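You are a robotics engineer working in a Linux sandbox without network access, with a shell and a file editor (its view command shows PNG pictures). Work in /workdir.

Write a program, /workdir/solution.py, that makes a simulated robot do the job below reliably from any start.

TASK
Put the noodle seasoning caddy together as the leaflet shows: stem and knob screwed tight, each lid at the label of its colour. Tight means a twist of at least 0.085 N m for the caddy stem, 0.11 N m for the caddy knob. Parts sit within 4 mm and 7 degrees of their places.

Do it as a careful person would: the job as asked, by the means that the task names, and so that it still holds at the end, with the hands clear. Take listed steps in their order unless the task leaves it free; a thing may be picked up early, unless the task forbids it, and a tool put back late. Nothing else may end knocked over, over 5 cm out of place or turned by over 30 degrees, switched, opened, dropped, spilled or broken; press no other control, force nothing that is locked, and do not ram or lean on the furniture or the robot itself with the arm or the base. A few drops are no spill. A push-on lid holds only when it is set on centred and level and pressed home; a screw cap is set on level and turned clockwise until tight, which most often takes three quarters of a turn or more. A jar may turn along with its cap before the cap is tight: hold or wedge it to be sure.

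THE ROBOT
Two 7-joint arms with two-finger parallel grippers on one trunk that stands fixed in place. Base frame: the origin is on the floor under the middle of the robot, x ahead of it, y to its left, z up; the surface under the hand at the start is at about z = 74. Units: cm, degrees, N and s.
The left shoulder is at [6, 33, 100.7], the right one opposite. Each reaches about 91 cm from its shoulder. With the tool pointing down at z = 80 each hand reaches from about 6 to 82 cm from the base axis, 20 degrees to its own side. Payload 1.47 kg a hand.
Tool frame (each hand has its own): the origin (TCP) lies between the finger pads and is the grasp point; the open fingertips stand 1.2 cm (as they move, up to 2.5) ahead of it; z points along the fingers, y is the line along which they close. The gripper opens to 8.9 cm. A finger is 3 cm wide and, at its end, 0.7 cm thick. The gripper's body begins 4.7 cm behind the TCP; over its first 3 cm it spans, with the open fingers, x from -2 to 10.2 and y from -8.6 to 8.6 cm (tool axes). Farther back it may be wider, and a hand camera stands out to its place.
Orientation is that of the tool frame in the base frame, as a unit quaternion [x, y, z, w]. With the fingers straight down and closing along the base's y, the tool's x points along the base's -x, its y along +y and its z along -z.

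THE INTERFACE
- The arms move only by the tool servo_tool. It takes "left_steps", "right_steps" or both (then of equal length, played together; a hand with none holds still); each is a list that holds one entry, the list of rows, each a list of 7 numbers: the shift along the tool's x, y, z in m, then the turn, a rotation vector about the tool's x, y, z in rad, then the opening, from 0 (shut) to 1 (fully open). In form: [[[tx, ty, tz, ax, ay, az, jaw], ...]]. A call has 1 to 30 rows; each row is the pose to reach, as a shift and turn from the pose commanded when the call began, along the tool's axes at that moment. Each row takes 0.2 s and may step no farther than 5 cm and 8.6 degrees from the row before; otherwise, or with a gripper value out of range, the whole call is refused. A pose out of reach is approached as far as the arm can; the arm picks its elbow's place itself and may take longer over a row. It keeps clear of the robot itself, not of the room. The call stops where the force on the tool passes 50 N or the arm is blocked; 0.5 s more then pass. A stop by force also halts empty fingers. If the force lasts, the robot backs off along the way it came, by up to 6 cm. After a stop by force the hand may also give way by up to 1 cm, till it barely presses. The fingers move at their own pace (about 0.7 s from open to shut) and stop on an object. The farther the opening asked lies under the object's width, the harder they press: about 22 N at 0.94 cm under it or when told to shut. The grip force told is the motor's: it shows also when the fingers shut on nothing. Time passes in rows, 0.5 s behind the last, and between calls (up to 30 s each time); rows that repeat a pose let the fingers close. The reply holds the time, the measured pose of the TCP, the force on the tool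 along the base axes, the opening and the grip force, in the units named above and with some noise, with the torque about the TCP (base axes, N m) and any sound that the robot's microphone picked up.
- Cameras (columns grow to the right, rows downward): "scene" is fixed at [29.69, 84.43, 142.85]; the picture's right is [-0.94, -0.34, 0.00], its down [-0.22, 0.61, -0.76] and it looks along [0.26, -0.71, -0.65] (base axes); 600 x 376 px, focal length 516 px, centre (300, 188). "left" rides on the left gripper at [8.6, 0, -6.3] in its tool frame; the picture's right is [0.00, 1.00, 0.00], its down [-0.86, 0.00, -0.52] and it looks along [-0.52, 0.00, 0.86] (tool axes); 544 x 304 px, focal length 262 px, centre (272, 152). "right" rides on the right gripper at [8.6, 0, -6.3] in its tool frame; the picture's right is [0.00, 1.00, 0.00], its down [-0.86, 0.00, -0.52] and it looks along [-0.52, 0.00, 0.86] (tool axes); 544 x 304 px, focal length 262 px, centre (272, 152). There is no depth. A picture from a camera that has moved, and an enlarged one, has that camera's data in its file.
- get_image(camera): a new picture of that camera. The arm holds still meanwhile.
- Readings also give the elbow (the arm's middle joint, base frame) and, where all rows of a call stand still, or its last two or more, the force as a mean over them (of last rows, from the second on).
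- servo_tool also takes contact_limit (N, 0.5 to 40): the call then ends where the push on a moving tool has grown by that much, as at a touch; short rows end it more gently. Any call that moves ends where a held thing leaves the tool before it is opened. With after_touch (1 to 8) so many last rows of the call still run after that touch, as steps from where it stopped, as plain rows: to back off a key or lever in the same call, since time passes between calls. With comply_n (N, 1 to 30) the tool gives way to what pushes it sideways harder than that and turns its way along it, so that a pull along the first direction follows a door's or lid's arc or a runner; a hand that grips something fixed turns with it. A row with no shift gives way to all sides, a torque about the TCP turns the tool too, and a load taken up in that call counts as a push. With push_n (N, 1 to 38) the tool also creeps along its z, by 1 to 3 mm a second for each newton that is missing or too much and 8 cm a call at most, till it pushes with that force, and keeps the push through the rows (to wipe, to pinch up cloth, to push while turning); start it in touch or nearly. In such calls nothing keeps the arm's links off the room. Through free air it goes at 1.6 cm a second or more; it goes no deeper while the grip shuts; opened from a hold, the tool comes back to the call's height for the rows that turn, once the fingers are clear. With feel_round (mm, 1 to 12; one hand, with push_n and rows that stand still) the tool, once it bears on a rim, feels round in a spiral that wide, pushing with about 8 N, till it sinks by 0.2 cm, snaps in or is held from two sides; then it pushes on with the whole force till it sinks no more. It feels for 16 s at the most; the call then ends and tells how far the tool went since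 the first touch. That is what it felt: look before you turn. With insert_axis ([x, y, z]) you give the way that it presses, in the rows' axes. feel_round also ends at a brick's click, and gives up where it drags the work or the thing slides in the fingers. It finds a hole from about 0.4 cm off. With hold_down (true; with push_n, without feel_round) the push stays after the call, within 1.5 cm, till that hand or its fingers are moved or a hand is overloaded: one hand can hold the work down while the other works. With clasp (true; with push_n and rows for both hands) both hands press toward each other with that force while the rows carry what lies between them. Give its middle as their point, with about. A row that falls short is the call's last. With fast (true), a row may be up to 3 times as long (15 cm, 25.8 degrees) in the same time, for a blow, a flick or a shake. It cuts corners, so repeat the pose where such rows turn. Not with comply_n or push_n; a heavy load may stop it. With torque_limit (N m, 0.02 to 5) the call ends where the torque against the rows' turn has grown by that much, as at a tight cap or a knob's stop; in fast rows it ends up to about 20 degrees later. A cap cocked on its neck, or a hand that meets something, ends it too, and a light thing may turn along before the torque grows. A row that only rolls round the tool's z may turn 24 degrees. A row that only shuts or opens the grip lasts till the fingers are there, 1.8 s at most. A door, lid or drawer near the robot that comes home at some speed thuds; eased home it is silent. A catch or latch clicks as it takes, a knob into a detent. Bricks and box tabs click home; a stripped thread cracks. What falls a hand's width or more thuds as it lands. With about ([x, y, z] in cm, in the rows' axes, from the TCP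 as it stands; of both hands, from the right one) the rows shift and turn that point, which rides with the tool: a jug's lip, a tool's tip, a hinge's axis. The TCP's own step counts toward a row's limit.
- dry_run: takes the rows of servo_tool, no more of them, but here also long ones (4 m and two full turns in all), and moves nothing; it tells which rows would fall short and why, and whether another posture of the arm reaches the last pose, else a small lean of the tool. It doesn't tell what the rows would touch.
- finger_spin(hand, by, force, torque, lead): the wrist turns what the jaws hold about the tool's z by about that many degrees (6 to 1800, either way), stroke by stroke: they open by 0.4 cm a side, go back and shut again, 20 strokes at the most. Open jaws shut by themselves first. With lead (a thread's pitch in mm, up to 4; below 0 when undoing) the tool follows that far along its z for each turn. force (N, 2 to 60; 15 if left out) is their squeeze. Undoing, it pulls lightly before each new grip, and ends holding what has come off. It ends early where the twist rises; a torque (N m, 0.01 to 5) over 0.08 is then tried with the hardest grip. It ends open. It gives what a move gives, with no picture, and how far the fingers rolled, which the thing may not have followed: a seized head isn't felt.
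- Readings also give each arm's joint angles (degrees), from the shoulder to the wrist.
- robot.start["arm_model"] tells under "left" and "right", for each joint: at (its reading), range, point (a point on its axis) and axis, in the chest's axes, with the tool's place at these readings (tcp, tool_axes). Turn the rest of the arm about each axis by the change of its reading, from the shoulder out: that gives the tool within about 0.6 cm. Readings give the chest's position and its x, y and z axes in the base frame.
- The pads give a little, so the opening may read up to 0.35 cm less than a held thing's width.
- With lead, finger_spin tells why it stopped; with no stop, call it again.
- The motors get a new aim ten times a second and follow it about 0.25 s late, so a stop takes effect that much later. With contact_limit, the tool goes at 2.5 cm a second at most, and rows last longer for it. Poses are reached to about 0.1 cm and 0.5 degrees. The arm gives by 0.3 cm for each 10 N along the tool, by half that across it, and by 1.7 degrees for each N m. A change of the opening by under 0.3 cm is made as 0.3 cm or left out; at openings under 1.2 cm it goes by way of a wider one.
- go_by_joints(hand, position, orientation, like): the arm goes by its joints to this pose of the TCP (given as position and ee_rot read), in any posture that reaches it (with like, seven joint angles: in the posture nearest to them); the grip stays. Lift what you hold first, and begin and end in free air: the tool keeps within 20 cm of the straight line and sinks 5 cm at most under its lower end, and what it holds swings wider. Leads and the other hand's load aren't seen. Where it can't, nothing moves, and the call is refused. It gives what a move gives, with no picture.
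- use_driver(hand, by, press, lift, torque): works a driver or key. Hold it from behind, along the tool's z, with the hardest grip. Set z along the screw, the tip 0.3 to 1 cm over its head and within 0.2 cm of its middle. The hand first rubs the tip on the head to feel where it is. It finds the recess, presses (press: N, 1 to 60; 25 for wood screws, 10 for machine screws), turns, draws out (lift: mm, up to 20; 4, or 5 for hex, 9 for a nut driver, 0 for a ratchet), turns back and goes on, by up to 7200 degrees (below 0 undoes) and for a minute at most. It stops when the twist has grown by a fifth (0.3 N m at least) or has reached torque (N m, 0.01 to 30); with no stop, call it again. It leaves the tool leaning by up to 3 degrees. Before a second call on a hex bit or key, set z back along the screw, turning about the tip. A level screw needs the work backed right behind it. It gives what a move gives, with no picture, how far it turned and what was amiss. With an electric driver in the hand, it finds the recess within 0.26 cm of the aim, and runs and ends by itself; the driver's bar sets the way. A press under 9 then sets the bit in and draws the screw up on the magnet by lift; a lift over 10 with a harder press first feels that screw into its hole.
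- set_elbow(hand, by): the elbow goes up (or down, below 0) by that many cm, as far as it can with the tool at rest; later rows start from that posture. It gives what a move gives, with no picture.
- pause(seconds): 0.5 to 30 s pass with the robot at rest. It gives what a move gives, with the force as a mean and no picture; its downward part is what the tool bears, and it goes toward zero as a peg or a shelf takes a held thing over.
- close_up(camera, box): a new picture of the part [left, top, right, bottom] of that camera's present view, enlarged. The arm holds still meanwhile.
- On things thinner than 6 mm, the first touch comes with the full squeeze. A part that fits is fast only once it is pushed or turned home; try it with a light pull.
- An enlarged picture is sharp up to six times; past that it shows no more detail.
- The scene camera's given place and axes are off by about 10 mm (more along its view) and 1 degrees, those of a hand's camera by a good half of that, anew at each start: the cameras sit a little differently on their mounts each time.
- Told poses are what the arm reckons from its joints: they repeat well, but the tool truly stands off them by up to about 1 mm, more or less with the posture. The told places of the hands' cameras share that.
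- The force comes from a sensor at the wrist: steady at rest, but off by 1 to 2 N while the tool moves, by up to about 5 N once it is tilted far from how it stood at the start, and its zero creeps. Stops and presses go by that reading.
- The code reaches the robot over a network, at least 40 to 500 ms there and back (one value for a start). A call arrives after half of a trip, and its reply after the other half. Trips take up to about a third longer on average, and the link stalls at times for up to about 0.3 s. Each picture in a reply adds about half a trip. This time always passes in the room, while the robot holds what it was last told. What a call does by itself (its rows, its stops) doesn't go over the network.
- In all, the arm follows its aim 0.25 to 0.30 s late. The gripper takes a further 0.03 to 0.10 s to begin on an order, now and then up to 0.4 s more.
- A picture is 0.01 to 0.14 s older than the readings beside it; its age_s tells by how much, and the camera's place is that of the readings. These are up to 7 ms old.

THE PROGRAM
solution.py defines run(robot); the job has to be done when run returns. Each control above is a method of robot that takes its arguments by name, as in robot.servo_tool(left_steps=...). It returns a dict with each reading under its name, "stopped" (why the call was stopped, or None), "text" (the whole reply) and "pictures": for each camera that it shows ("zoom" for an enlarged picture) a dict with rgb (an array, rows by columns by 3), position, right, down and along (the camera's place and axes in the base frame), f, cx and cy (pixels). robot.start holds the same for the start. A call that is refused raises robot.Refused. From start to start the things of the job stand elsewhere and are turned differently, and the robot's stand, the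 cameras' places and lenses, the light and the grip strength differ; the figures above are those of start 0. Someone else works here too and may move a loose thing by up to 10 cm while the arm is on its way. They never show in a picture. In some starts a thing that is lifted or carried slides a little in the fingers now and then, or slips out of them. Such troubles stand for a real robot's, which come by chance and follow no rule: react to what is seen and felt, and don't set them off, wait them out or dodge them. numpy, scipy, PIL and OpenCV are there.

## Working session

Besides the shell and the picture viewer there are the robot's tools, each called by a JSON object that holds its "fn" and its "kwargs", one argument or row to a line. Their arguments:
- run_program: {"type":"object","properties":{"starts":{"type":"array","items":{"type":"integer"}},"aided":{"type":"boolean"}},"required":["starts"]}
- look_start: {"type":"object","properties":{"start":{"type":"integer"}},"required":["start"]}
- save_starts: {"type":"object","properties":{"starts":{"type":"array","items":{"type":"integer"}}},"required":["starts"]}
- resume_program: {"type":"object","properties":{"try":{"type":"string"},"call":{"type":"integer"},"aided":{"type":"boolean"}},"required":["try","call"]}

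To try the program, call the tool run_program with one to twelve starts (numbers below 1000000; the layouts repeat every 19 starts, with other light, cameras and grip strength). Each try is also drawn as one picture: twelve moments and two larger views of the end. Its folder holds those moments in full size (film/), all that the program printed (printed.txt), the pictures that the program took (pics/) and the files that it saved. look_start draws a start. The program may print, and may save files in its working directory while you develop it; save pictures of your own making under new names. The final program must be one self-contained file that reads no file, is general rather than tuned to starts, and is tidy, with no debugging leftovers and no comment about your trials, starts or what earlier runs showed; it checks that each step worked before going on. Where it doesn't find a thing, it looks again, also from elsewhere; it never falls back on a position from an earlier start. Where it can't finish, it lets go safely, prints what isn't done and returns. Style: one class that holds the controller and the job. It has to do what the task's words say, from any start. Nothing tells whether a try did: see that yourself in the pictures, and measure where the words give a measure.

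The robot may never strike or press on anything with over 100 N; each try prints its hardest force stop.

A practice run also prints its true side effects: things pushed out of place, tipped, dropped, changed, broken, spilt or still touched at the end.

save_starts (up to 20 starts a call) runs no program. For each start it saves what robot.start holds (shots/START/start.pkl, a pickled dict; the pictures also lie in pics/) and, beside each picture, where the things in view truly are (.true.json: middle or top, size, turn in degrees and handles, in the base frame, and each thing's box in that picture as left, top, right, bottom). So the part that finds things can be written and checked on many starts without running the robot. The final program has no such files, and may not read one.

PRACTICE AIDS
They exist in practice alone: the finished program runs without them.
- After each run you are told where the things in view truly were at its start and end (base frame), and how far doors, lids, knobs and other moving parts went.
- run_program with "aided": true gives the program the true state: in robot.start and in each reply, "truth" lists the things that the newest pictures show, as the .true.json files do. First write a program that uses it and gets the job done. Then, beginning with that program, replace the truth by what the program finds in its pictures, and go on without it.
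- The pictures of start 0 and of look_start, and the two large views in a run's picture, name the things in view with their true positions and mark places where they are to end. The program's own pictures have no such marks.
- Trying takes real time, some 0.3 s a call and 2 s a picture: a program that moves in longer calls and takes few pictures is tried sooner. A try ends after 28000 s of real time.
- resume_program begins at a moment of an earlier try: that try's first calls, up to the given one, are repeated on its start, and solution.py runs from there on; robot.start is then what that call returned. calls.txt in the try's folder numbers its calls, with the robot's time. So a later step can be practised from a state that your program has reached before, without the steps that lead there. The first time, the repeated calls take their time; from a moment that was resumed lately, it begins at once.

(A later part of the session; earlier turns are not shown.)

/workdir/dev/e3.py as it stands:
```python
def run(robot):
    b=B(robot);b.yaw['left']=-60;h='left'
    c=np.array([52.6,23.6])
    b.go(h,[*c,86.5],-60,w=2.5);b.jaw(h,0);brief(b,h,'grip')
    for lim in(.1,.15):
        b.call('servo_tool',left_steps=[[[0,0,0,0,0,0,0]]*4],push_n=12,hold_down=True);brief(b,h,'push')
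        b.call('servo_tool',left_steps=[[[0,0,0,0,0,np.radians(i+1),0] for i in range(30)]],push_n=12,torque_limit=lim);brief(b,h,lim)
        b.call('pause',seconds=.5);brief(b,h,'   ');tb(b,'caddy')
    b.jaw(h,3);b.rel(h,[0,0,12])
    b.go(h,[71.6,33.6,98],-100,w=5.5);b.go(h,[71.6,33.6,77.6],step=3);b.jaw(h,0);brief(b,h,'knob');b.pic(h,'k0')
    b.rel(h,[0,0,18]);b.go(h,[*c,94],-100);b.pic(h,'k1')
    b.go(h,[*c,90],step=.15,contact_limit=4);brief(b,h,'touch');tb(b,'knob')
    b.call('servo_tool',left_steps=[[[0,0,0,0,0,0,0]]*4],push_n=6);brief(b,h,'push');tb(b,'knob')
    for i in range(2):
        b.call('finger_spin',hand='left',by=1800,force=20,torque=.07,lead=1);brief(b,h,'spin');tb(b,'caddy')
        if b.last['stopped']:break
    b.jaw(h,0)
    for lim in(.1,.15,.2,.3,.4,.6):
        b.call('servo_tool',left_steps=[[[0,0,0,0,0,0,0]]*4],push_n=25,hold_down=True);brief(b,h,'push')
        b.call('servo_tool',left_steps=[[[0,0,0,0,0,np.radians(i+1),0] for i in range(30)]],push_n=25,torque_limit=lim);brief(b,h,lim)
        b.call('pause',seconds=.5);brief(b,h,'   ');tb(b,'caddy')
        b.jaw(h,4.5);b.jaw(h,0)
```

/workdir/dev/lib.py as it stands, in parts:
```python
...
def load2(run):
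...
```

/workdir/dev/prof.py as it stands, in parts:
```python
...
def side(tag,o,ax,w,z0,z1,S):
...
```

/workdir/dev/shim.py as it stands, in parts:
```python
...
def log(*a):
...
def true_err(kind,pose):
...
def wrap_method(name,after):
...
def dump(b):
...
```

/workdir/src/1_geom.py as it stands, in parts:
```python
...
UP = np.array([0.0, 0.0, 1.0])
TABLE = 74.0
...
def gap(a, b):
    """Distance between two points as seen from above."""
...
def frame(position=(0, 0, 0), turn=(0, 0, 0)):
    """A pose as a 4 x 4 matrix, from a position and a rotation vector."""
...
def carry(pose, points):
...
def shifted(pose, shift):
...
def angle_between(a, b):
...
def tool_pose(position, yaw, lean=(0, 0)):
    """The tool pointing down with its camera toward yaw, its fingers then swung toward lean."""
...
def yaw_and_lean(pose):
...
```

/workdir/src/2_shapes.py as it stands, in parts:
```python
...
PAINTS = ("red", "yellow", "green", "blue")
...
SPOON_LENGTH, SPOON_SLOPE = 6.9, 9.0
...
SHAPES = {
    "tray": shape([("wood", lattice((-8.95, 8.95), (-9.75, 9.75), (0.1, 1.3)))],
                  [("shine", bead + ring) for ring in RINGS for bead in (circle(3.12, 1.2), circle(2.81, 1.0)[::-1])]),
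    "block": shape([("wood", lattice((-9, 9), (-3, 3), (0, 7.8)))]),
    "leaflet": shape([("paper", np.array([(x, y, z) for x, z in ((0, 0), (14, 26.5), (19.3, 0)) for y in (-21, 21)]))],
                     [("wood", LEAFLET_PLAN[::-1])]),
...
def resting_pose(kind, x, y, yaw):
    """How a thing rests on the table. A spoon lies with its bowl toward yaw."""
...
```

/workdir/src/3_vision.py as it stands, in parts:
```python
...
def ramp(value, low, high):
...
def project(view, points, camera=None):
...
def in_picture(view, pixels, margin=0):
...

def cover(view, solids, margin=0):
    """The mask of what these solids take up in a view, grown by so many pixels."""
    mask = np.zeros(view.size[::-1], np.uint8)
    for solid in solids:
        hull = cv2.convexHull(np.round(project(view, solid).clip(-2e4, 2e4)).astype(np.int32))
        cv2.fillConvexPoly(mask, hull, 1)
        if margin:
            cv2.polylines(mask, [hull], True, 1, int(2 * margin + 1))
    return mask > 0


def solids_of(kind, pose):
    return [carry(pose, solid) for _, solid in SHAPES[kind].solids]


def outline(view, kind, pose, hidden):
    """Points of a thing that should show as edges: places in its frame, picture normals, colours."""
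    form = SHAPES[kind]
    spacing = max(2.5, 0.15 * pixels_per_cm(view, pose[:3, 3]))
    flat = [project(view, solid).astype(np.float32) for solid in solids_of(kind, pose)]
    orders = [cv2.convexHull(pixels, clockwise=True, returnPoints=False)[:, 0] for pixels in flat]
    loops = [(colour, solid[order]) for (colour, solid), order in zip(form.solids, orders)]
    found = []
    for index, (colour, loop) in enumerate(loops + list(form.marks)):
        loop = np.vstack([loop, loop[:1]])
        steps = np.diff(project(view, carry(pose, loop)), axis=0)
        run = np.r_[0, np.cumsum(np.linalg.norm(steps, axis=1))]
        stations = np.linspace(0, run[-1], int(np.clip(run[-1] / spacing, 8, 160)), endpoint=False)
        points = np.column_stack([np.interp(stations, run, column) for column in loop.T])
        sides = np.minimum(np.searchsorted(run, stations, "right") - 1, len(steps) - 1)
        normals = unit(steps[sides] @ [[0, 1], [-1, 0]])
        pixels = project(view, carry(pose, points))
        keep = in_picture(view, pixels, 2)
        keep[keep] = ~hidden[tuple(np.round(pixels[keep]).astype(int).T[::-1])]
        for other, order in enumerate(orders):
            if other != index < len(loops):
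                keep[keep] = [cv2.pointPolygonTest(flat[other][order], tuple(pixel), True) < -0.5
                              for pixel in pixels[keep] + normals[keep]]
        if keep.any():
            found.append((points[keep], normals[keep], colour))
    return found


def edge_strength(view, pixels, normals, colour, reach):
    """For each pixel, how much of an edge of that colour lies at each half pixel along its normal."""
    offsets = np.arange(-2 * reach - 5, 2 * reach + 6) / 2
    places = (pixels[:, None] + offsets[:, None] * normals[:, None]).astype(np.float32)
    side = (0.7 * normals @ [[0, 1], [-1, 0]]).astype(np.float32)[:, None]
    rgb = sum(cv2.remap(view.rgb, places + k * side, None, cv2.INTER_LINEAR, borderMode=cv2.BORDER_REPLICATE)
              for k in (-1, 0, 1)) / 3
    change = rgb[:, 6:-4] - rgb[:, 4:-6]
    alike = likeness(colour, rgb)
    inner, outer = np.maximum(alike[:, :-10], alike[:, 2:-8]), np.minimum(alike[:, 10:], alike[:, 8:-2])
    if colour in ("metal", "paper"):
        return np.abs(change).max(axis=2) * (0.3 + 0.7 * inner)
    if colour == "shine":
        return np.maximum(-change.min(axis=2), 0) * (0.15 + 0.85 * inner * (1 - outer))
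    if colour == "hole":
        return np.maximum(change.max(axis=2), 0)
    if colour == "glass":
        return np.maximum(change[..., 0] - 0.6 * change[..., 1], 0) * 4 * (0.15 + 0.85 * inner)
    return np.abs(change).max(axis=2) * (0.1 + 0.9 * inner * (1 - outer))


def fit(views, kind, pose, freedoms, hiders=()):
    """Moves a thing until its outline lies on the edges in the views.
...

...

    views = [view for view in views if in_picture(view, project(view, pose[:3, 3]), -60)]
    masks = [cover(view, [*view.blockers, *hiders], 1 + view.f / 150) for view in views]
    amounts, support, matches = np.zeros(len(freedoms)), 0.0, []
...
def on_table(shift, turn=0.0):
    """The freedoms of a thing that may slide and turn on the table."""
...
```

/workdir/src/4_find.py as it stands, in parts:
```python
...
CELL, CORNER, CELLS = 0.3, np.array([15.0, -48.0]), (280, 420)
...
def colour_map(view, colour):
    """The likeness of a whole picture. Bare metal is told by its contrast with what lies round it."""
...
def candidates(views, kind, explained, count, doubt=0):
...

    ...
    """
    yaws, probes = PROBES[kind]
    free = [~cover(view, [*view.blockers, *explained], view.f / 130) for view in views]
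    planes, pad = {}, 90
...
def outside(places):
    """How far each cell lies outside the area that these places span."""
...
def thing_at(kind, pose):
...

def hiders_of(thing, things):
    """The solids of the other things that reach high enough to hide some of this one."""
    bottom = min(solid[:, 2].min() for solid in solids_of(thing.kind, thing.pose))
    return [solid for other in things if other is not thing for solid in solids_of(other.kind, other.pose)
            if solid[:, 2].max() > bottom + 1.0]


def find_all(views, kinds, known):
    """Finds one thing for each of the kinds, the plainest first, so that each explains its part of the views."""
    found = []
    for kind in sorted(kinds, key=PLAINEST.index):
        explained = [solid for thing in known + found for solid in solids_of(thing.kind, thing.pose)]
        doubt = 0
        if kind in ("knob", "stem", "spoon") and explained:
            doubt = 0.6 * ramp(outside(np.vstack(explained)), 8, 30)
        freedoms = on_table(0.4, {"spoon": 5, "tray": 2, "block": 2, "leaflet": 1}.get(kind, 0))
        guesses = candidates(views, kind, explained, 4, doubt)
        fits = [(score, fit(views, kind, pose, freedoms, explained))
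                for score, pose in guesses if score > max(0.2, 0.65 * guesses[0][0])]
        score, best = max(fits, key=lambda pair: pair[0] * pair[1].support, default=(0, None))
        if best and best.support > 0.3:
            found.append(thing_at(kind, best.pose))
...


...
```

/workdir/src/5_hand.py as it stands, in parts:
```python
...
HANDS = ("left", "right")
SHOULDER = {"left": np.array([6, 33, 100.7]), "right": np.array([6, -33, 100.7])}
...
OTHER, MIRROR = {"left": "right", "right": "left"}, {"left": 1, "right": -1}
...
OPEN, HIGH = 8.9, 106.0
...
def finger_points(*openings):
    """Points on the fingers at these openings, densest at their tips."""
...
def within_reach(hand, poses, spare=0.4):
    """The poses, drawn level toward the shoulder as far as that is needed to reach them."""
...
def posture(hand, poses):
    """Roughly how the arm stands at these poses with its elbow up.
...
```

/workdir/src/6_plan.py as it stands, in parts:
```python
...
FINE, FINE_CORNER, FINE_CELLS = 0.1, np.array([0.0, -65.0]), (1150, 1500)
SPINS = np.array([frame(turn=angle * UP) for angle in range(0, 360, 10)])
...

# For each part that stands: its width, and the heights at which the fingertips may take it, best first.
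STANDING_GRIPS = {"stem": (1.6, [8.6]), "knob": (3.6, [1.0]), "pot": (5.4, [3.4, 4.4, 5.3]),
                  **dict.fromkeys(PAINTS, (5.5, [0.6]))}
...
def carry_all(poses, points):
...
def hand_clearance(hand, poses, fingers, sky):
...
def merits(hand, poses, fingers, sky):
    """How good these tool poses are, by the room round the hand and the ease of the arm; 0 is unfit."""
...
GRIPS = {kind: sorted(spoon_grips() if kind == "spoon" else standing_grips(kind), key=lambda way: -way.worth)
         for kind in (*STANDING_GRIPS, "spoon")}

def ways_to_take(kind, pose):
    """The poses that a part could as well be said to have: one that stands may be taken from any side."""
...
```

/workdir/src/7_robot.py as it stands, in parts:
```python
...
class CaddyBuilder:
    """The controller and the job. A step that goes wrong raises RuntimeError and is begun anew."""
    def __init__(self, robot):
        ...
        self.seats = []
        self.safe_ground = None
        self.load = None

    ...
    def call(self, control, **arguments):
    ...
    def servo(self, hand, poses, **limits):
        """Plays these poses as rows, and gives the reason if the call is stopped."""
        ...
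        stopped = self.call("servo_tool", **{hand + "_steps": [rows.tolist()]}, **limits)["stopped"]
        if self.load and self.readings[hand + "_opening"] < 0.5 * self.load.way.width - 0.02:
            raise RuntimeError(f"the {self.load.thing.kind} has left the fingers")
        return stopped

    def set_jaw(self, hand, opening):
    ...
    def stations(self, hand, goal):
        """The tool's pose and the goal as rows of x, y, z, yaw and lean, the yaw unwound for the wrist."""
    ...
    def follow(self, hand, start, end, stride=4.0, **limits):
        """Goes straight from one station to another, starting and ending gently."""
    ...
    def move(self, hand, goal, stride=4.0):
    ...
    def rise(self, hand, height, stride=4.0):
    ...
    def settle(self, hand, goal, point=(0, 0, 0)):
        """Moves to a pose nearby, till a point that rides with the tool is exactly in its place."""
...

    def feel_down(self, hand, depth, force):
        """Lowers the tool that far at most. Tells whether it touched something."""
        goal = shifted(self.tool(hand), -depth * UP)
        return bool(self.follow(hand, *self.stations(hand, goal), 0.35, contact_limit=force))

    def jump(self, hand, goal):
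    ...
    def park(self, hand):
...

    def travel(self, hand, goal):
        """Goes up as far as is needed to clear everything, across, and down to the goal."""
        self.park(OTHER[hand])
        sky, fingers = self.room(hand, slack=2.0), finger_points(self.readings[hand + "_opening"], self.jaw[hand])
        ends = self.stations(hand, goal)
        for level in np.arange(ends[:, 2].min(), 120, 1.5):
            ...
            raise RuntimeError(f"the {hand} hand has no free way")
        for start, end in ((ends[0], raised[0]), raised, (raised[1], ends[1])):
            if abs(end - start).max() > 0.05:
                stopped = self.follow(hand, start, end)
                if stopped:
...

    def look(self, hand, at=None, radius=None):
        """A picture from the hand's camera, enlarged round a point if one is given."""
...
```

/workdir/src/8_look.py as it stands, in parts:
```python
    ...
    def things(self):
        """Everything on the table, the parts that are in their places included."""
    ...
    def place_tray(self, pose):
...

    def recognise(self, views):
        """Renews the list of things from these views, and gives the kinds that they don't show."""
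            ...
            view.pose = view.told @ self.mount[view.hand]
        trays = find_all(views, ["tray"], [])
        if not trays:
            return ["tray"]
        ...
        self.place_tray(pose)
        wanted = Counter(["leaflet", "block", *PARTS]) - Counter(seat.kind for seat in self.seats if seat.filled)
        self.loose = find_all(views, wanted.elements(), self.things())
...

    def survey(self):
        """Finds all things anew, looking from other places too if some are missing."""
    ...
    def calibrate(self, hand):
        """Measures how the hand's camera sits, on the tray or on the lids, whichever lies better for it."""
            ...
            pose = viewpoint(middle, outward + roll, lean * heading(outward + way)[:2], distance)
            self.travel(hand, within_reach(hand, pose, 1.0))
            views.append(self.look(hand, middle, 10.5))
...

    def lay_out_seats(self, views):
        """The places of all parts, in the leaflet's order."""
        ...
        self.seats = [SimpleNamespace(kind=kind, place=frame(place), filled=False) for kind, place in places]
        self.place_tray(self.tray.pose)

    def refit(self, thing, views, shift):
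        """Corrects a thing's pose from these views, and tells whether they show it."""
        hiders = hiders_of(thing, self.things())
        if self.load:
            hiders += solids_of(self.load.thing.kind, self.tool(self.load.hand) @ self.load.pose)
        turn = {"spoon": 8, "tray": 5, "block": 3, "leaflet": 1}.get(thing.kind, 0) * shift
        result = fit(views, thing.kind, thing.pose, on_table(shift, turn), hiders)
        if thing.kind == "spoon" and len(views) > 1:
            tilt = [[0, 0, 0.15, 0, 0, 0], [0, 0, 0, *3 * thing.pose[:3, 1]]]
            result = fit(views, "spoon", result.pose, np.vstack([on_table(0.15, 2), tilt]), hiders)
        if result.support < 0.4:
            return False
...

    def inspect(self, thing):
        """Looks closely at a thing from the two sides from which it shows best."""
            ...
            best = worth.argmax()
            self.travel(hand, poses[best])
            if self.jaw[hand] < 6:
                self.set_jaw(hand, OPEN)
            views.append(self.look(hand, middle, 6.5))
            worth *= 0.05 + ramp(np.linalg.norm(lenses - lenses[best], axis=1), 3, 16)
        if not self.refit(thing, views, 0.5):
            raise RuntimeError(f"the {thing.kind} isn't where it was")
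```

View /workdir/v/a.png

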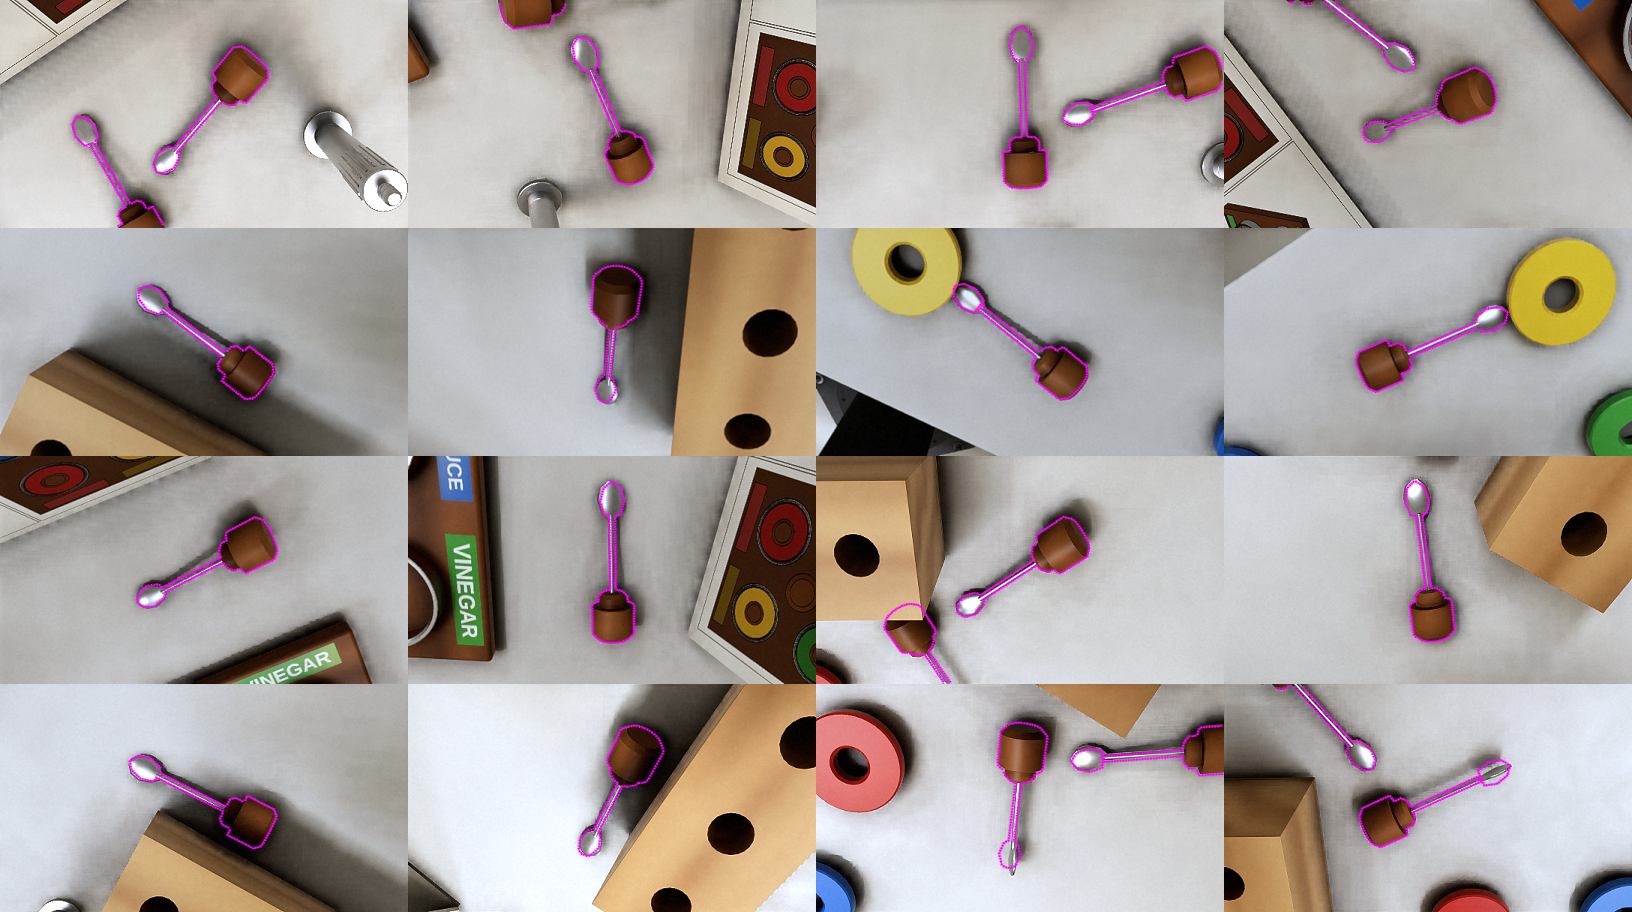

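```bash
cd /workdir; python - <<'EOF'
s=open('src/3_vision.py').read()
i=s.index('def cover(');j=s.index('def solids_of')
s=s[:i]+'''def cover(view, solids, margin=0):
    """For each pixel the top of the highest of these solids that it shows, or 0; margin widens them."""
    tops = np.zeros(view.size[::-1], np.float32)
    for solid in sorted(solids, key=lambda solid: solid[:, 2].max()):
        if ((solid - view.pose[:3, 3]) @ view.pose[:3, 2]).max() > 0:
            hull = cv2.convexHull(np.round(project(view, solid).clip(-2e4, 2e4)).astype(np.int32))
            cv2.fillConvexPoly(tops, hull, solid[:, 2].max())
            cv2.polylines(tops, [hull], True, solid[:, 2].max(), int(2 * margin + 1))
    return tops


'''+s[j:]
s=s.replace('''def outline(view, kind, pose, hidden):''','''def outline(view, kind, pose, tops):''')
s=s.replace('''picture normals, colours."""''','''picture normals, colours.

    tops holds for each pixel the height under which something else hides it.
    """''')
s=s.replace('''        pixels = project(view, carry(pose, points))
        keep = in_picture(view, pixels, 2)
        keep[keep] = ~hidden[tuple(np.round(pixels[keep]).astype(int).T[::-1])]
''','''        places = carry(pose, points)
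        pixels = project(view, places)
        keep = in_picture(view, pixels, 2)
        keep[keep] = tops[tuple(np.round(pixels[keep]).astype(int).T[::-1])] < places[keep, 2] + 0.15
''')
s=s.replace('''    masks = [cover(view, [*view.blockers, *hiders], 1 + view.f / 150) for view in views]''','''    masks = [2 * cover(view, view.blockers, 1 + view.f / 150) + cover(view, hiders, 1 + view.f / 150) for view in views]''')
s=s.replace('''        return np.maximum(change[..., 0] - 0.6 * change[..., 1], 0) * 4 * (0.15 + 0.85 * inner)''','''        tint = np.maximum(change[..., 0] - 0.6 * change[..., 1], 0) * 4 * (0.15 + 0.85 * inner)
        return np.maximum(tint, 0.4 * np.abs(change).min(axis=2))''')
open('src/3_vision.py','w').write(s)
s=open('src/4_find.py').read()
s=s.replace("free = [~cover(view, [*view.blockers, *explained], view.f / 130) for view in views]","free = [cover(view, [*view.blockers, *explained], view.f / 130) == 0 for view in views]")
i=s.index('def hiders_of');j=s.index('def find_all')
s=s[:i]+'''def hiders_of(thing, things):
    return [solid for other in things if other is not thing for solid in solids_of(other.kind, other.pose)]


def middle_of(thing):
    corners = np.vstack(solids_of(thing.kind, thing.pose))
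    return (corners.min(axis=0) + corners.max(axis=0)) / 2


def seems_gone(view, thing, things):
    """Whether a view shows a good part of the thing's place, but hardly any of its colour there."""
    colour, solid = max(SHAPES[thing.kind].solids, key=lambda piece: np.ptp(piece[1], axis=0).prod())
    corners = carry(thing.pose, solid)
    if colour in ("metal", "paper") or not in_picture(view, project(view, corners)).all():
        return False
    whole = cover(view, [corners]) > 0
    shown = whole & (cover(view, view.blockers + hiders_of(thing, things), 3) < corners[:, 2].mean())
    return shown.sum() > 0.6 * whole.sum() and colour_map(view, colour)[shown].mean() < (0.1 if colour == "glass" else 0.25)


'''+s[j:]
s=s.replace("explained = [solid for thing in known + found for solid in solids_of(thing.kind, thing.pose)]","explained = hiders_of(None, known + found)")
open('src/4_find.py','w').write(s)
s=open('src/8_look.py').read()
s=s.replace('''        hiders = hiders_of(thing, self.things())
        if self.load:
            hiders += solids_of(self.load.thing.kind, self.tool(self.load.hand) @ self.load.pose)
''','''        hiders = hiders_of(thing, self.things())
        if self.load:
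            hiders += solids_of(self.load.kind, self.load_pose())
''')
s=s.replace('''            tilt = [[0, 0, 0.15, 0, 0, 0], [0, 0, 0, *3 * thing.pose[:3, 1]]]
            result = fit(views, "spoon", result.pose, np.vstack([on_table(0.15, 2), tilt]), hiders)
''','''            freedoms = np.vstack([on_table(0.15, 2), [0, 0, 0, *4 * thing.pose[:3, 1]], [0, 0, 0.3, 0, 0, 0]])
            raised = fit(views, "spoon", result.pose, freedoms, hiders)
            rests = raised.pose[2, 3] < resting_pose("spoon", 0, 0, 0)[2, 3] + 0.3
            result = fit(views, "spoon", result.pose, freedoms[:-1], hiders) if rests else raised
''')
s=s.replace('''            self.travel(hand, poses[best])
            if self.jaw[hand] < 6:
                self.set_jaw(hand, OPEN)
''','''            self.travel(hand, poses[best], OPEN)
''').replace("self.travel(hand, within_reach(hand, pose, 1.0))","self.travel(hand, within_reach(hand, pose, 1.0), OPEN)")
s+='''    def load_pose(self):
        return self.tool(self.load.hand) @ self.load.pose

    def see_load(self):
        """Measures how the held part sits in the fingers; it may have slid."""
        load, tool, pose = self.load, self.tool(self.load.hand), self.load_pose()
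        corners = np.vstack(solids_of(load.kind, pose))
        view = self.look(load.hand, middle_of(thing_at(load.kind, pose)), 1.2 + 0.5 * np.ptp(corners, axis=0).max())
        axes, lever = tool[:3, :3].T, pose[:3, 3] - carry(tool, (0, 0, 1.5))
        slides = np.hstack([axes * [[0.2], [0.08], [0.2]], 0 * axes])
        turns = axes * [[0.6], [2.5], [0.6]]
        freedoms = np.vstack([slides, np.hstack([np.cross(np.radians(turns), lever), turns])])
        result = fit([view], load.kind, pose, freedoms)
        if result.support < 0.7:
            rough = fit([view], load.kind, pose, freedoms[[0, 2, 4]] * 3.5)
            result = max(result, fit([view], load.kind, rough.pose, freedoms), key=lambda match: match.support - 0.1 * (match is not result))
        if result.support < 0.3:
            raise RuntimeError(f"the {load.kind} doesn't show in the fingers")
        load.pose = np.linalg.inv(tool) @ result.pose

    def see_tray(self, hand):
        """Follows the tray, which shifts as it is worked on and may have been moved."""
        view = self.look(hand)
        if self.refit(self.tray, [view], 0.4):
            return
        view.blockers += solids_of(self.load.kind, self.load_pose()) if self.load else []
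        if not self.find_tray([view]):
            raise RuntimeError("the tray isn't where it was")

'''
s=s.replace('''    def recognise(self, views):''','''    def find_tray(self, views):
        trays = find_all(views, ["tray"], [])
        if trays:
            self.tray = self.tray or trays[0]
            reversed_ends = trays[0].pose[:3, 0] @ self.tray.pose[:3, 0] < 0
            self.place_tray(trays[0].pose @ frame(turn=180 * reversed_ends * UP))
        return bool(trays)

    def recognise(self, views):''')
i=s.index('''        trays = find_all(views, ["tray"], [])
        if not trays''');j=s.index('        wanted = Counter')
s=s[:i]+'''        if not self.find_tray(views):
            return ["tray"]
        self.loose = []
'''+s[j:]
s=s.replace('''        self.place_tray(self.tray.pose)

    def refit''','''        self.place_tray(self.tray.pose)
        self.beyond_parts = outside([middle_of(thing) for thing in self.things()])

    def refit''')
open('src/8_look.py','w').write(s)
s=open('src/7_robot.py').read()
s=s.replace("self.safe_ground = None","self.beyond_parts = None")
s=s.replace('''        if self.load and self.readings[hand + "_opening"] < 0.5 * self.load.way.width - 0.02:
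            raise RuntimeError(f"the {self.load.thing.kind} has left the fingers")''','''        if self.load and self.readings[hand + "_opening"] < self.load.way.width - 1.0:
            kind, self.load = self.load.kind, None
            raise RuntimeError(f"the {kind} has left the fingers")''')
s=s.replace("self.load.thing.kind","self.load.kind")
s=s.replace('''    def travel(self, hand, goal):
        """Goes up as far as is needed to clear everything, across, and down to the goal."""
        self.park(OTHER[hand])
        sky, fingers = self.room(hand, slack=2.0), finger_points(self.readings[hand + "_opening"], self.jaw[hand])
''','''    def travel(self, hand, goal, opening=None):
        """Goes up as far as is needed to clear everything, across, and down to the goal with that opening."""
        self.park(OTHER[hand])
        now = self.readings[hand + "_opening"]
        sky, fingers = self.room(hand, slack=2.0), finger_points(now, opening or now)
''')
s=s.replace('''        for start, end in ((ends[0], raised[0]), raised, (raised[1], ends[1])):
            if abs(end - start).max() > 0.05:
''','''        for leg, (start, end) in enumerate(((ends[0], raised[0]), raised, (raised[1], ends[1]))):
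            if leg == 2 and opening and abs(opening - now) > 0.2:
                self.set_jaw(hand, opening)
            if abs(end - start).max() > 0.05:
''')
s=s.replace('''    def feel_down(self, hand, depth, force):
        """Lowers the tool that far at most. Tells whether it touched something."""
        goal = shifted(self.tool(hand), -depth * UP)
        return bool(self.follow(hand, *self.stations(hand, goal), 0.35, contact_limit=force))
''','''    def feel_down(self, hand, depth, stride=0.2, force=4.0):
        """Lowers the tool that far at most. Tells whether it touched something."""
        goal = shifted(self.tool(hand), -depth * UP)
        return bool(self.follow(hand, *self.stations(hand, goal), stride, contact_limit=force))

    def press(self, hand, force, **search):
        """Pushes straight down with that force, whichever way the tool leans."""
        self.servo(hand, [self.tool(hand)] * 5, push_n=force, **search,
                   **({"insert_axis": (-self.tool(hand)[2, :3]).tolist()} if search else {}))

    def lift_force(self, hand):
        return self.call("pause", seconds=0.5)[hand + "_mean force"][2]
''')
open('src/7_robot.py','w').write(s)
EOF
cat > src/9_job.py <<'EOF'
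    # ---- planning

    def plan(self, thing, goals, goal_worth=1.0, seat=None):
        """The best hand and grip for taking a thing to one of the goal poses, or None."""
        best = None
        for hand in HANDS:
            sky = self.room(hand, thing, *self.under(seat))
            for way in GRIPS[thing.kind]:
                if best and way.worth <= best.worth:
                    break
                if seat and not way.seats:
                    continue
                holds = ways_to_take(thing.kind) @ way.pose
                taking = merits(hand, thing.pose @ holds, way.fingers, sky)
                if way.worth * taking.max() <= (best.worth if best else 0):
                    continue
                ends = shifted(goals, way.short * bool(seat) * UP) @ way.pose
                putting = goal_worth * merits(hand, ends, way.fingers, sky)
                worth = way.worth * taking.max() * putting.max()
                if worth > (best.worth if best else 0):
                    best = SimpleNamespace(worth=worth, hand=hand, way=way, thing=thing, seat=seat,
                                           hold=holds[taking.argmax()], goal=goals[putting.argmax()])
        return best

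    def under(self, seat):
        """The placed parts that a seat rests on, from the lowest up."""
        return [other for other in self.seats if seat and other.filled and other is not seat
                and gap(other.place[:, 3], seat.place[:, 3]) < 1]

    def plan_seating(self, thing, seat):
        return self.plan(thing, seat.pose @ SPINS, seat=seat)

    def plan_shifting(self, thing, seat):
        """A plan for moving a thing to a free place on the table, from which it can go to the seat."""
        yaws = range(0, 360, 30) if thing.kind == "spoon" else [0]
        cells = np.argwhere(self.beyond_parts[::10, ::10] == 0) * 10
        poses = np.array([resting_pose(thing.kind, *CORNER + CELL * cell, yaw) for cell in cells for yaw in yaws])
        footprint = carry_all(poses, np.vstack([solid[::4] for _, solid in SHAPES[thing.kind].solids]))[..., :2]
        bare = (self.room("left")[0] < TABLE + 0.2).astype(np.uint8)
        room = FINE * cv2.distanceTransform(bare, cv2.DIST_L2, 3)[tuple(((footprint - FINE_CORNER) / FINE).astype(int).T)]
        beyond = self.beyond_parts[tuple(((footprint - CORNER) / CELL).astype(int).clip(0, np.array(CELLS) - 1).T)]
        distances = np.linalg.norm(poses[:, :3, 3] - thing.pose[:3, 3], axis=1)
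        worth = ramp(room.min(axis=0), 0.7, 4) * (beyond.max(axis=0) < 2) * (1 - 0.006 * distances)
        poses, worth = poses[worth > 0], worth[worth > 0]
        way, onward = next(way for way in GRIPS[thing.kind] if way.seats), np.zeros(len(poses))
        for hand in HANDS:
            sky = self.room(hand, thing, *self.under(seat))
            if hand == "left" or merits(hand, seat.pose @ SPINS @ way.pose, way.fingers, sky).max() > 0.4:
                holds = [merits(hand, poses @ spin @ way.pose, way.fingers, sky) for spin in ways_to_take(thing.kind)[::6]]
                onward = np.max([onward, *holds], axis=0)
        best = np.argsort(-worth * onward)[:120 if thing.kind == "spoon" else 20]
        spins = ways_to_take(thing.kind)[::4]
        goals = (poses[best, None] @ spins).reshape(-1, 4, 4)
        return self.plan(thing, goals, np.repeat((worth * onward)[best], len(spins))) if len(best) else None

    def spoons_on(self, middle, radius):
        """The loose spoons that reach over a round place."""
        axis = np.outer(np.linspace(-SPOON_LENGTH + 0.4, 1.6, 12), UP)
        return [thing for thing in self.loose if thing.kind == "spoon"
                and min(gap(point, middle) for point in carry(thing.pose, axis)) < radius]

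    def next_plan(self, seats):
        """What to move next so that one of these seats gets its part."""
        pairs = [(thing, seat) for seat in seats for thing in self.loose if thing.kind == seat.kind]
        if not pairs:
            raise RuntimeError(f"no {seats[0].kind} is to be seen")
        for thing, seat in pairs:
            if thing.kind != "spoon":
                in_the_way = self.spoons_on(middle_of(thing), STANDING_GRIPS[thing.kind][0] / 2)
                for spoon in in_the_way + self.spoons_on(seat.pose[:, 3], 3.2):
                    self.inspect(spoon)
                    plan = self.plan_shifting(spoon, self.seats[-1])
                    if plan:
                        return plan
        direct = best_of(self.plan_seating(*pair) for pair in pairs)
        if direct and direct.worth > 0.3:
            return direct
        shifting = best_of(self.plan_shifting(*pair) for pair in pairs if pair[0].kind == "spoon" or not direct)
        if direct and not (shifting and shifting.worth > 2 * direct.worth):
            return direct
        if shifting:
            return shifting
        raise RuntimeError(f"no grip reaches the {seats[0].kind}")

    # ---- handling

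    def take(self, plan):
        hand, way, thing = plan.hand, plan.way, plan.thing
        self.travel(hand, within_reach(hand, shifted(thing.pose @ plan.hold, HOVER * UP)), way.opening)
        view = self.look(hand)
        for other in self.things():
            if gap(middle_of(other), middle_of(thing)) < 22 and seems_gone(view, other, self.things()):
                raise RuntimeError(f"the {other.kind} has been moved")
        size = np.ptp(np.vstack(solids_of(thing.kind, thing.pose)), axis=0).max()
        if not self.refit(thing, [self.look(hand, middle_of(thing), 1.5 + size / 2)], 0.4):
            raise RuntimeError(f"the {thing.kind} isn't where it was")
        goal = thing.pose @ plan.hold
        if not hand_clearance(hand, goal[None], way.fingers, self.room(hand, thing))[0]:
            return False
        self.settle(hand, shifted(goal, 0.6 * HOVER * UP), (0, 0, 2))
        if self.feel_down(hand, self.tool(hand)[2, 3] - goal[2, 3], 0.45) and self.tool(hand)[2, 3] > goal[2, 3] + 0.25:
            raise RuntimeError(f"the fingers met something on their way to the {thing.kind}")
        width = self.set_jaw(hand, 0)
        if not -0.5 < width - way.width < 0.4:
            self.set_jaw(hand, way.opening)
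            raise RuntimeError(f"the fingers missed the {thing.kind}")
        held = np.linalg.inv(self.tool(hand)) @ thing.pose
        self.loose = [other for other in self.loose if other is not thing]
        self.load = SimpleNamespace(hand=hand, kind=thing.kind, way=way, pose=held, origin=thing.pose)
        return True

    def let_go(self):
        """Opens the fingers, and gives the pose in which the part is left."""
        pose, load, self.load = self.load_pose(), self.load, None
        self.set_jaw(load.hand, load.way.width + 1.0)
        return pose

    def tool_for(self, pose, lift=0.0):
        """The tool's pose that has the held part at this pose, or that much above it."""
        return shifted(pose, lift * UP) @ np.linalg.inv(self.load.pose)

    def set_down(self, goal):
        """Sets the held part on the table."""
        hand, kind = self.load.hand, self.load.kind
        self.travel(hand, within_reach(hand, self.tool_for(goal, 4)))
        self.see_load()
        self.move(hand, self.tool_for(goal, 1.2), 2.0)
        self.feel_down(hand, 1.5, force=3.0)
        x, y = self.let_go()[:2, 3]
        self.loose.append(thing_at(kind, shifted(goal, (x - goal[0, 3], y - goal[1, 3], 0))))
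        self.rise(hand, HOVER)

    def aim(self, seat, lift):
        """Holds the part that high over its seat, by sight. Gives the pose that it is to end in."""
        load, hand, under = self.load, self.load.hand, self.under(seat)
        spin = None
        for _ in range(4):
            tools = self.tool_for(seat.pose @ SPINS, load.way.short)
            worth = merits(hand, tools, load.way.fingers, self.room(hand, *under))
            if seat.kind in TWISTS:
                worth *= ramp(abs(posture(hand, tools).roll - 110), 150, 0)
            if spin is None or worth[spin] < 0.5 * worth.max():
                spin = worth.argmax()
            if not worth[spin]:
                raise RuntimeError(f"the {seat.kind} can't be put in its place with this grip")
            self.travel(hand, within_reach(hand, self.tool_for(seat.pose @ SPINS[spin], lift + 2.5)))
            self.see_tray(hand)
            self.see_load()
            goal = seat.pose @ SPINS[spin]
            if seat.kind in ("knob", "spoon"):
                base = under[-1]
                expected = base.pose
                if self.refit(base, [self.look(hand, seat.pose[:3, 3], 4.5)], 0.12):
                    goal = shifted(goal, base.pose[:3, 3] - expected[:3, 3])
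            here = self.load_pose()
            if gap(here[:, 3], goal[:, 3]) < 1.5 and angle_between(here[:3, 2], UP) < 3:
                break
        self.settle(hand, self.tool_for(goal, lift), carry(load.pose, (0, 0, -SPOON_LENGTH * (seat.kind == "spoon"))))
        return goal

    def fit_in(self, seat):
        """Lowers the held part into its seat, feeling for the way in if it lands on the edge."""
        hand, (entry, leeway) = self.load.hand, ENTRIES.get(seat.kind, ENTRIES["lid"])
        short = self.load.way.short
        for attempt in range(3):
            goal = self.aim(seat, entry + 0.6)

            def height():
                return self.load_pose()[2, 3] - goal[2, 3] - short

            if seat.kind == "spoon":
                self.feel_down(hand, height(), 0.25, 2.5)
            else:
                self.feel_down(hand, height() + 0.5)
                if height() > leeway or attempt:
                    self.press(hand, 8, feel_round=3)
                self.press(hand, 5 if seat.kind in TWISTS else 9)
            if height() < leeway and (seat.kind not in TWISTS or self.start_thread(goal)):
                return goal
            self.rise(hand, entry + 1 - height(), 1.0)
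        raise RuntimeError(f"the {seat.kind} won't go into its place")

    def start_thread(self, goal):
        """Gives the held part its first turn, and tells by a light pull whether the thread has taken."""
        hand, axis = self.load.hand, frame(self.load_pose()[:3, 3])
        turns = [axis @ frame(turn=-angle * UP) @ np.linalg.inv(axis) @ self.tool(hand) for angle in range(8, 241, 8)]
        self.servo(hand, turns, push_n=5)
        before = self.lift_force(hand)
        self.rise(hand, 0.3)
        pull = -self.lift_force(hand)
        self.rise(hand, -0.3)
        return pull > 2

    def screw_tight(self, hand, seat, axis):
        """Spins a part down its thread, then twists it till the wrist feels well over the torque asked."""
        needed, way = TWISTS[seat.kind], GRIPS[seat.kind][0]
        over = tool_pose((*axis[:2], axis[2] + way.pose[2, 3]), yaw_and_lean(self.tool(hand))[0])
        self.settle(hand, over)
        for _ in range(6):
            stopped = self.call("finger_spin", hand=hand, by=1080, force=15, torque=1.2 * needed, lead=1)["stopped"]
            self.jaw[hand] = self.readings[hand + "_opening"]
            if stopped and self.twist(hand, needed) > 1.25 * needed:
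                return
        raise RuntimeError(f"the {seat.kind} doesn't come tight")

    def twist(self, hand, needed):
        """Turns the part clockwise in small steps, bearing down so that the tray stays. Gives the torque reached."""
        here = self.tool(hand)
        opening = self.jaw[hand]
        if posture(hand, here).roll < -100:
            self.move(hand, frame(here[:3, 3]) @ frame(turn=90 * UP) @ frame(-here[:3, 3]) @ here)
        self.set_jaw(hand, 0)
        self.rise(hand, -0.25)
        rest, reached = self.readings[hand + "_moment"][2], 0.0
        for _ in range(16):
            self.servo(hand, [self.tool(hand) @ frame(turn=3 * UP)] * 2)
            reached = max(reached, self.readings[hand + "_moment"][2] - rest)
            if reached > 2 * needed - 0.02:
                break
        self.set_jaw(hand, opening)
        return reached

    def carry_out(self, plan):
        hand, seat = plan.hand, plan.seat
        if not self.take(plan):
            return
        if not seat:
            self.set_down(plan.goal)
            return
        self.fit_in(seat)
        pose = self.let_go()
        if seat.kind in TWISTS:
            self.screw_tight(hand, seat, pose[:3, 3])
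        seat.filled = True
        self.rise(hand, HOVER)

    # ---- the whole job

    def recover(self):
        """Frees the hands, and looks where everything is now."""
        if self.load:
            self.set_down(self.load.origin)
        for hand in HANDS:
            if hand not in self.parked and self.jaw[hand] == 0:
                self.set_jaw(hand, self.readings[hand + "_opening"] + 1.0)
        self.survey()

    def open_seats(self):
        """The empty seats of the leaflet's first step that isn't finished; of like ones, the farthest."""
        for kinds in (["stem"], ["knob"], ["pot"], PAINTS, ["spoon"]):
            seats = [seat for seat in self.seats if seat.kind in kinds and not seat.filled]
            seats.sort(key=lambda seat: -gap(seat.pose[:, 3], SHOULDER["left"]))
            if seats:
                return seats[:1] if len(kinds) == 1 else seats
        return []

    def build(self):
        views = self.survey()
        for hand in HANDS:
            self.calibrate(hand)
        self.recognise(views)
        self.lay_out_seats(views)
        setbacks = 0
        for _ in range(60):
            seats = self.open_seats()
            if not seats or setbacks > 5:
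                break
            try:
                if seats[0].kind == "spoon":
                    for spoon in self.loose:
                        if spoon.kind == "spoon" and not getattr(spoon, "inspected", False):
                            self.inspect(spoon)
                            spoon.inspected = True
                self.carry_out(self.next_plan(seats))
            except (RuntimeError, self.robot.Refused) as trouble:
                print("Setback:", trouble)
                setbacks += 1
                self.recover()
        for hand in HANDS:
            self.park(hand)
        print("Not done:", [seat.kind for seat in self.seats if not seat.filled])


def run(robot):
    CaddyBuilder(robot).build()
EOF
python - <<'EOF'
s=open('src/6_plan.py').read()
i=s.index('def ways_to_take')
s=s[:i]+'''def ways_to_take(kind):
    """The turns under which a grip stays as good: a part that stands may be taken from any side."""
    return SPINS[:1] if kind == "spoon" else SPINS


def best_of(plans):
    return max(filter(None, plans), key=lambda plan: plan.worth, default=None)


'''
s=s.replace('''# For each part that stands''','''HOVER = 9.0
TWISTS = {"stem": 0.085, "knob": 0.11}
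# For each part: how far above its seat it can first touch, and how far above it counts as in.
ENTRIES = {"stem": (1.1, 0.85), "knob": (1.1, 1.15), "pot": (1.5, 0.5), "lid": (0.8, 0.3), "spoon": (SPOON_LENGTH, 0.6)}
# For each part that stands''')
open('src/6_plan.py','w').write(s)
EOF
cat > dev/full.py <<'EOF'
def pre_method(name,before):
    f=getattr(CaddyBuilder,name)
    def g(self,*a,**k):
        before(self,*a,**k);return f(self,*a,**k)
    setattr(CaddyBuilder,name,g)
def _plan(self,p):
    g=p.thing.pose@p.hold;y,l=yaw_and_lean(g)
    log('PLAN',p.thing.kind,p.thing.pose[:2,3],p.hand,'SEAT' if p.seat else 'SHIFT',p.goal[:2,3],f'worth {p.worth:.2f} w {p.way.width} open {p.way.opening:.1f} z {g[2,3]:.1f} yaw {y:.0f} lean',l.round(),'call',NC[0])
NC=[0]
def _count(self,*a,**k):NC[0]+=1
pre_method('call',_count)
pre_method('carry_out',_plan)
def _sl(self):self._old=self.load.pose.copy()
pre_method('see_load',_sl)
def _sl2(self,r):
    d=self.load.pose[:3,3]-self._old[:3,3];log('  load',len(VIEWS)-1,f'{LAST[0].support:.2f} d',d,'tilt',round(angle_between(self.load.pose[:3,2],self._old[:3,2]),1),'w',self.readings[self.load.hand+'_opening'],'err',true_err(self.load.kind,self.load_pose()))
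wrap_method('see_load',_sl2)
wrap_method('feel_down',lambda self,r,h,*a,**k:self.load and log('  down',r,self.load_pose()[:3,3],self.readings[h+'_ft_force']))
wrap_method('press',lambda self,r,h,*a,**k:log('  press',a,k,self.load_pose()[:3,3] if self.load else self.tool(h)[:3,3],self.readings[h+'_ft_force']))
wrap_method('lift_force',lambda self,r,h:log('  force',r,self.tool(h)[:3,3]))
wrap_method('twist',lambda self,r,h,n:log('  twist',round(r,3),self.tool(h)[:3,3]))
wrap_method('call',lambda self,r,c,**k:c=='finger_spin' and log('  spin',r.get('fingers rolled'),self.tool(k['hand'])[:3,3]))
_print=print
def print(*a,**k):
    if 'file' not in k: log('PRINT',*a)
    _print(*a,**k)
def run(robot):
    b=B[0]=CaddyBuilder(robot)
    try: b.build()
    except Exception: log(traceback.format_exc());_print('CRASH')
    dump(b)
EOF
./mk.sh dev/shim.py dev/full.py
cat > dev/t7.py <<'EOF'
import sys,time;sys.path.insert(0,'dev')
from lib import *
exec(''.join(open(f).read() for f in sorted(glob.glob('src/[7-9]_*.py'))))
def offline(d,things=None):
    b=CaddyBuilder.__new__(CaddyBuilder);things=things or d['things']
    b.tray=thing_at(*things[0]);b.loose=[thing_at(*t) for t in things[1:]];b.load=None;b.parked=set()
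    b.seats=[SimpleNamespace(kind=k,place=p,filled=False) for k,p,f in d['seats']];b.place_tray(b.tray.pose)
    b.beyond_parts=outside([middle_of(t) for t in b.things()]);b.inspect=lambda t:None
    for t in b.loose:
        if t.kind=='spoon' and t.pose[2,3]<75.54:t.pose[2,3]=75.24
    return b
def simulate(b,verbose=True):
    out=[]
    for _ in range(30):
        seats=b.open_seats()
        if not seats:break
        t=time.time()
        try:p=b.next_plan(seats)
        except RuntimeError as e:out.append('FAIL '+str(e)+str([t.pose[:2,3].round() for t in b.loose if t.kind==seats[0].kind]));break
        g=p.thing.pose@p.hold;y,l=yaw_and_lean(g)
        if verbose:print(p.thing.kind,p.thing.pose[:2,3],p.hand,'SEAT' if p.seat else 'SHIFT',p.goal[:2,3],f'worth {p.worth:.2f} w {p.way.width} open {p.way.opening:.1f} z {g[2,3]:.1f} yaw {y:.0f} lean',l.round(),round(time.time()-t,1))
        out.append(f"{p.thing.kind[:2]}{'' if p.seat else '>'}{'' if p.hand=='left' else 'R'}{'' if p.way.width>1 else 's'}:{p.worth*100:.0f}")
        if p.seat:p.seat.filled=True;b.loose=[o for o in b.loose if o is not p.thing]
        else:p.thing.pose=p.goal
    return out
if __name__=='__main__':
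    for s in sys.argv[1:]:print(s,*simulate(offline(load2(f'*_start{s}'))))
EOF
python dev/t7.py 0 2
```

```text
stem [68.3   7.43] left SEAT [52.77 23.79] worth 1.00 w 1.6 open 3.8 z 85.1 yaw -20 lean [0. 0.] 0.1
knob [71.52 33.64] left SEAT [52.77 23.79] worth 1.00 w 3.6 open 5.8 z 77.5 yaw 0 lean [0. 0.] 0.1
pot [54.64 43.11] left SEAT [58.03 20.74] worth 0.79 w 5.4 open 7.6 z 80.1 yaw 20 lean [-24.  -9.] 0.9
pot [42.34 40.86] left SEAT [55.83 29.05] worth 0.79 w 5.4 open 7.6 z 80.1 yaw 10 lean [-26.  -5.] 0.6
pot [63.69 40.79] left SEAT [49.72 18.54] worth 0.79 w 5.4 open 7.6 z 80.1 yaw 20 lean [-24.  -9.] 0.4
pot [72.47 50.08] left SEAT [47.51 26.85] worth 0.53 w 5.4 open 7.6 z 79.8 yaw -60 lean [-4.  7.] 0.5
blue [ 46.29 -18.61] left SEAT [58.03 20.74] worth 1.00 w 5.5 open 7.7 z 76.8 yaw -50 lean [0. 0.] 0.4
red [57.56 -9.03] left SEAT [55.83 29.05] worth 0.99 w 5.5 open 7.7 z 76.8 yaw -50 lean [0. 0.] 0.4
green [55.46  5.88] left SEAT [49.72 18.54] worth 0.99 w 5.5 open 7.7 z 76.8 yaw -30 lean [0. 0.] 0.3
yellow [45.15  5.08] left SEAT [47.51 26.85] worth 0.76 w 5.5 open 7.7 z 77.0 yaw 60 lean [4. 7.] 0.2
spoon [43.98 -4.63] right SEAT [58.03 20.74] worth 0.78 w 2.5 open 4.3 z 77.5 yaw 78 lean [-0. 42.] 0.2
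spoon [73.52 10.8 ] left SHIFT [66.  9.] worth 0.79 w 2.5 open 4.3 z 77.1 yaw -72 lean [  4. -11.] 1.5
spoon [66.  9.] left SEAT [55.83 29.05] worth 0.89 w 2.5 open 4.3 z 77.3 yaw -120 lean [-20. -35.] 0.2
spoon [69.75 19.66] left SHIFT [72. 12.] worth 0.91 w 2.5 open 4.3 z 76.8 yaw -0 lean [ 1. -0.] 1.1
spoon [72. 12.] left SEAT [49.72 18.54] worth 0.97 w 2.5 open 4.3 z 77.3 yaw -90 lean [ -0. -40.] 0.1
0 st:100 kn:100 po:79 po:79 po:79 po:53 bl:100 re:99 gr:99 ye:76 spR:78 sp>:79 sp:89 sp>:91 sp:97 FAIL no grip reaches the spoon[array([ 76., -10.])]
stem [48.32  0.64] left SEAT [43.24 19.52] worth 1.00 w 1.6 open 3.8 z 85.1 yaw -40 lean [0. 0.] 0.1
knob [55.58 37.22] left SEAT [43.24 19.52] worth 0.93 w 3.6 open 5.8 z 77.5 yaw 0 lean [0. 0.] 0.1
pot [38.9  38.51] left SEAT [47.24 14.94] worth 0.79 w 5.4 open 7.6 z 80.1 yaw 10 lean [-26.  -5.] 0.6
pot [25.86 28.86] left SEAT [47.82 23.52] worth 0.79 w 5.4 open 7.6 z 80.1 yaw -10 lean [-26.   5.] 0.5
pot [58.7  53.36] left SEAT [38.66 15.52] worth 0.78 w 5.4 open 7.6 z 80.1 yaw 20 lean [-24.  -9.] 0.3
pot [47.67 51.04] left SEAT [39.24 24.1 ] worth 0.53 w 5.4 open 7.6 z 79.8 yaw 20 lean [-8. -3.] 0.3
green [41.4   0.46] left SEAT [47.24 14.94] worth 0.93 w 5.5 open 7.7 z 77.0 yaw -50 lean [-5.  6.] 0.3
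blue [ 32.37 -10.2 ] left SEAT [47.82 23.52] worth 0.93 w 5.5 open 7.7 z 77.0 yaw -60 lean [-4.  7.] 0.2
red [42.27 -9.47] right SEAT [39.24 24.1 ] worth 0.93 w 5.5 open 7.7 z 77.0 yaw 60 lean [-4. -7.] 0.2
yellow [27.36 -0.71] left SEAT [38.66 15.52] worth 0.89 w 5.5 open 7.7 z 77.0 yaw -60 lean [-4.  7.] 0.1
spoon [60.02 13.5 ] right SEAT [47.24 14.94] worth 0.79 w 2.5 open 4.3 z 77.2 yaw 90 lean [-0. 41.] 0.2
spoon [ 52.28 -25.37] right SEAT [47.82 23.52] worth 0.48 w 2.5 open 3.4 z 77.5 yaw 125 lean [-26.  22.] 0.2
spoon [ 46.76 -17.38] left SHIFT [39. -9.] worth 0.60 w 2.5 open 4.3 z 77.0 yaw -156 lean [8. 3.] 1.3
spoon [39. -9.] left SEAT [38.66 15.52] worth 0.87 w 2.5 open 4.3 z 77.3 yaw -120 lean [-16. -28.] 0.1
spoon [59.7  -5.43] left SHIFT [60. 24.] worth 0.04 w 0.3 open 1.2 z 77.6 yaw 101 lean [-13. -40.] 0.8
spoon [60. 24.] right SEAT [39.24 24.1 ] worth 0.96 w 2.5 open 4.3 z 77.3 yaw 90 lean [ 0. 40.] 0.1
2 st:100 kn:93 po:79 po:79 po:78 po:53 gr:93 bl:93 reR:93 ye:89 spR:79 spR:48 sp>:60 sp:87 sp>s:4 spR:96
```

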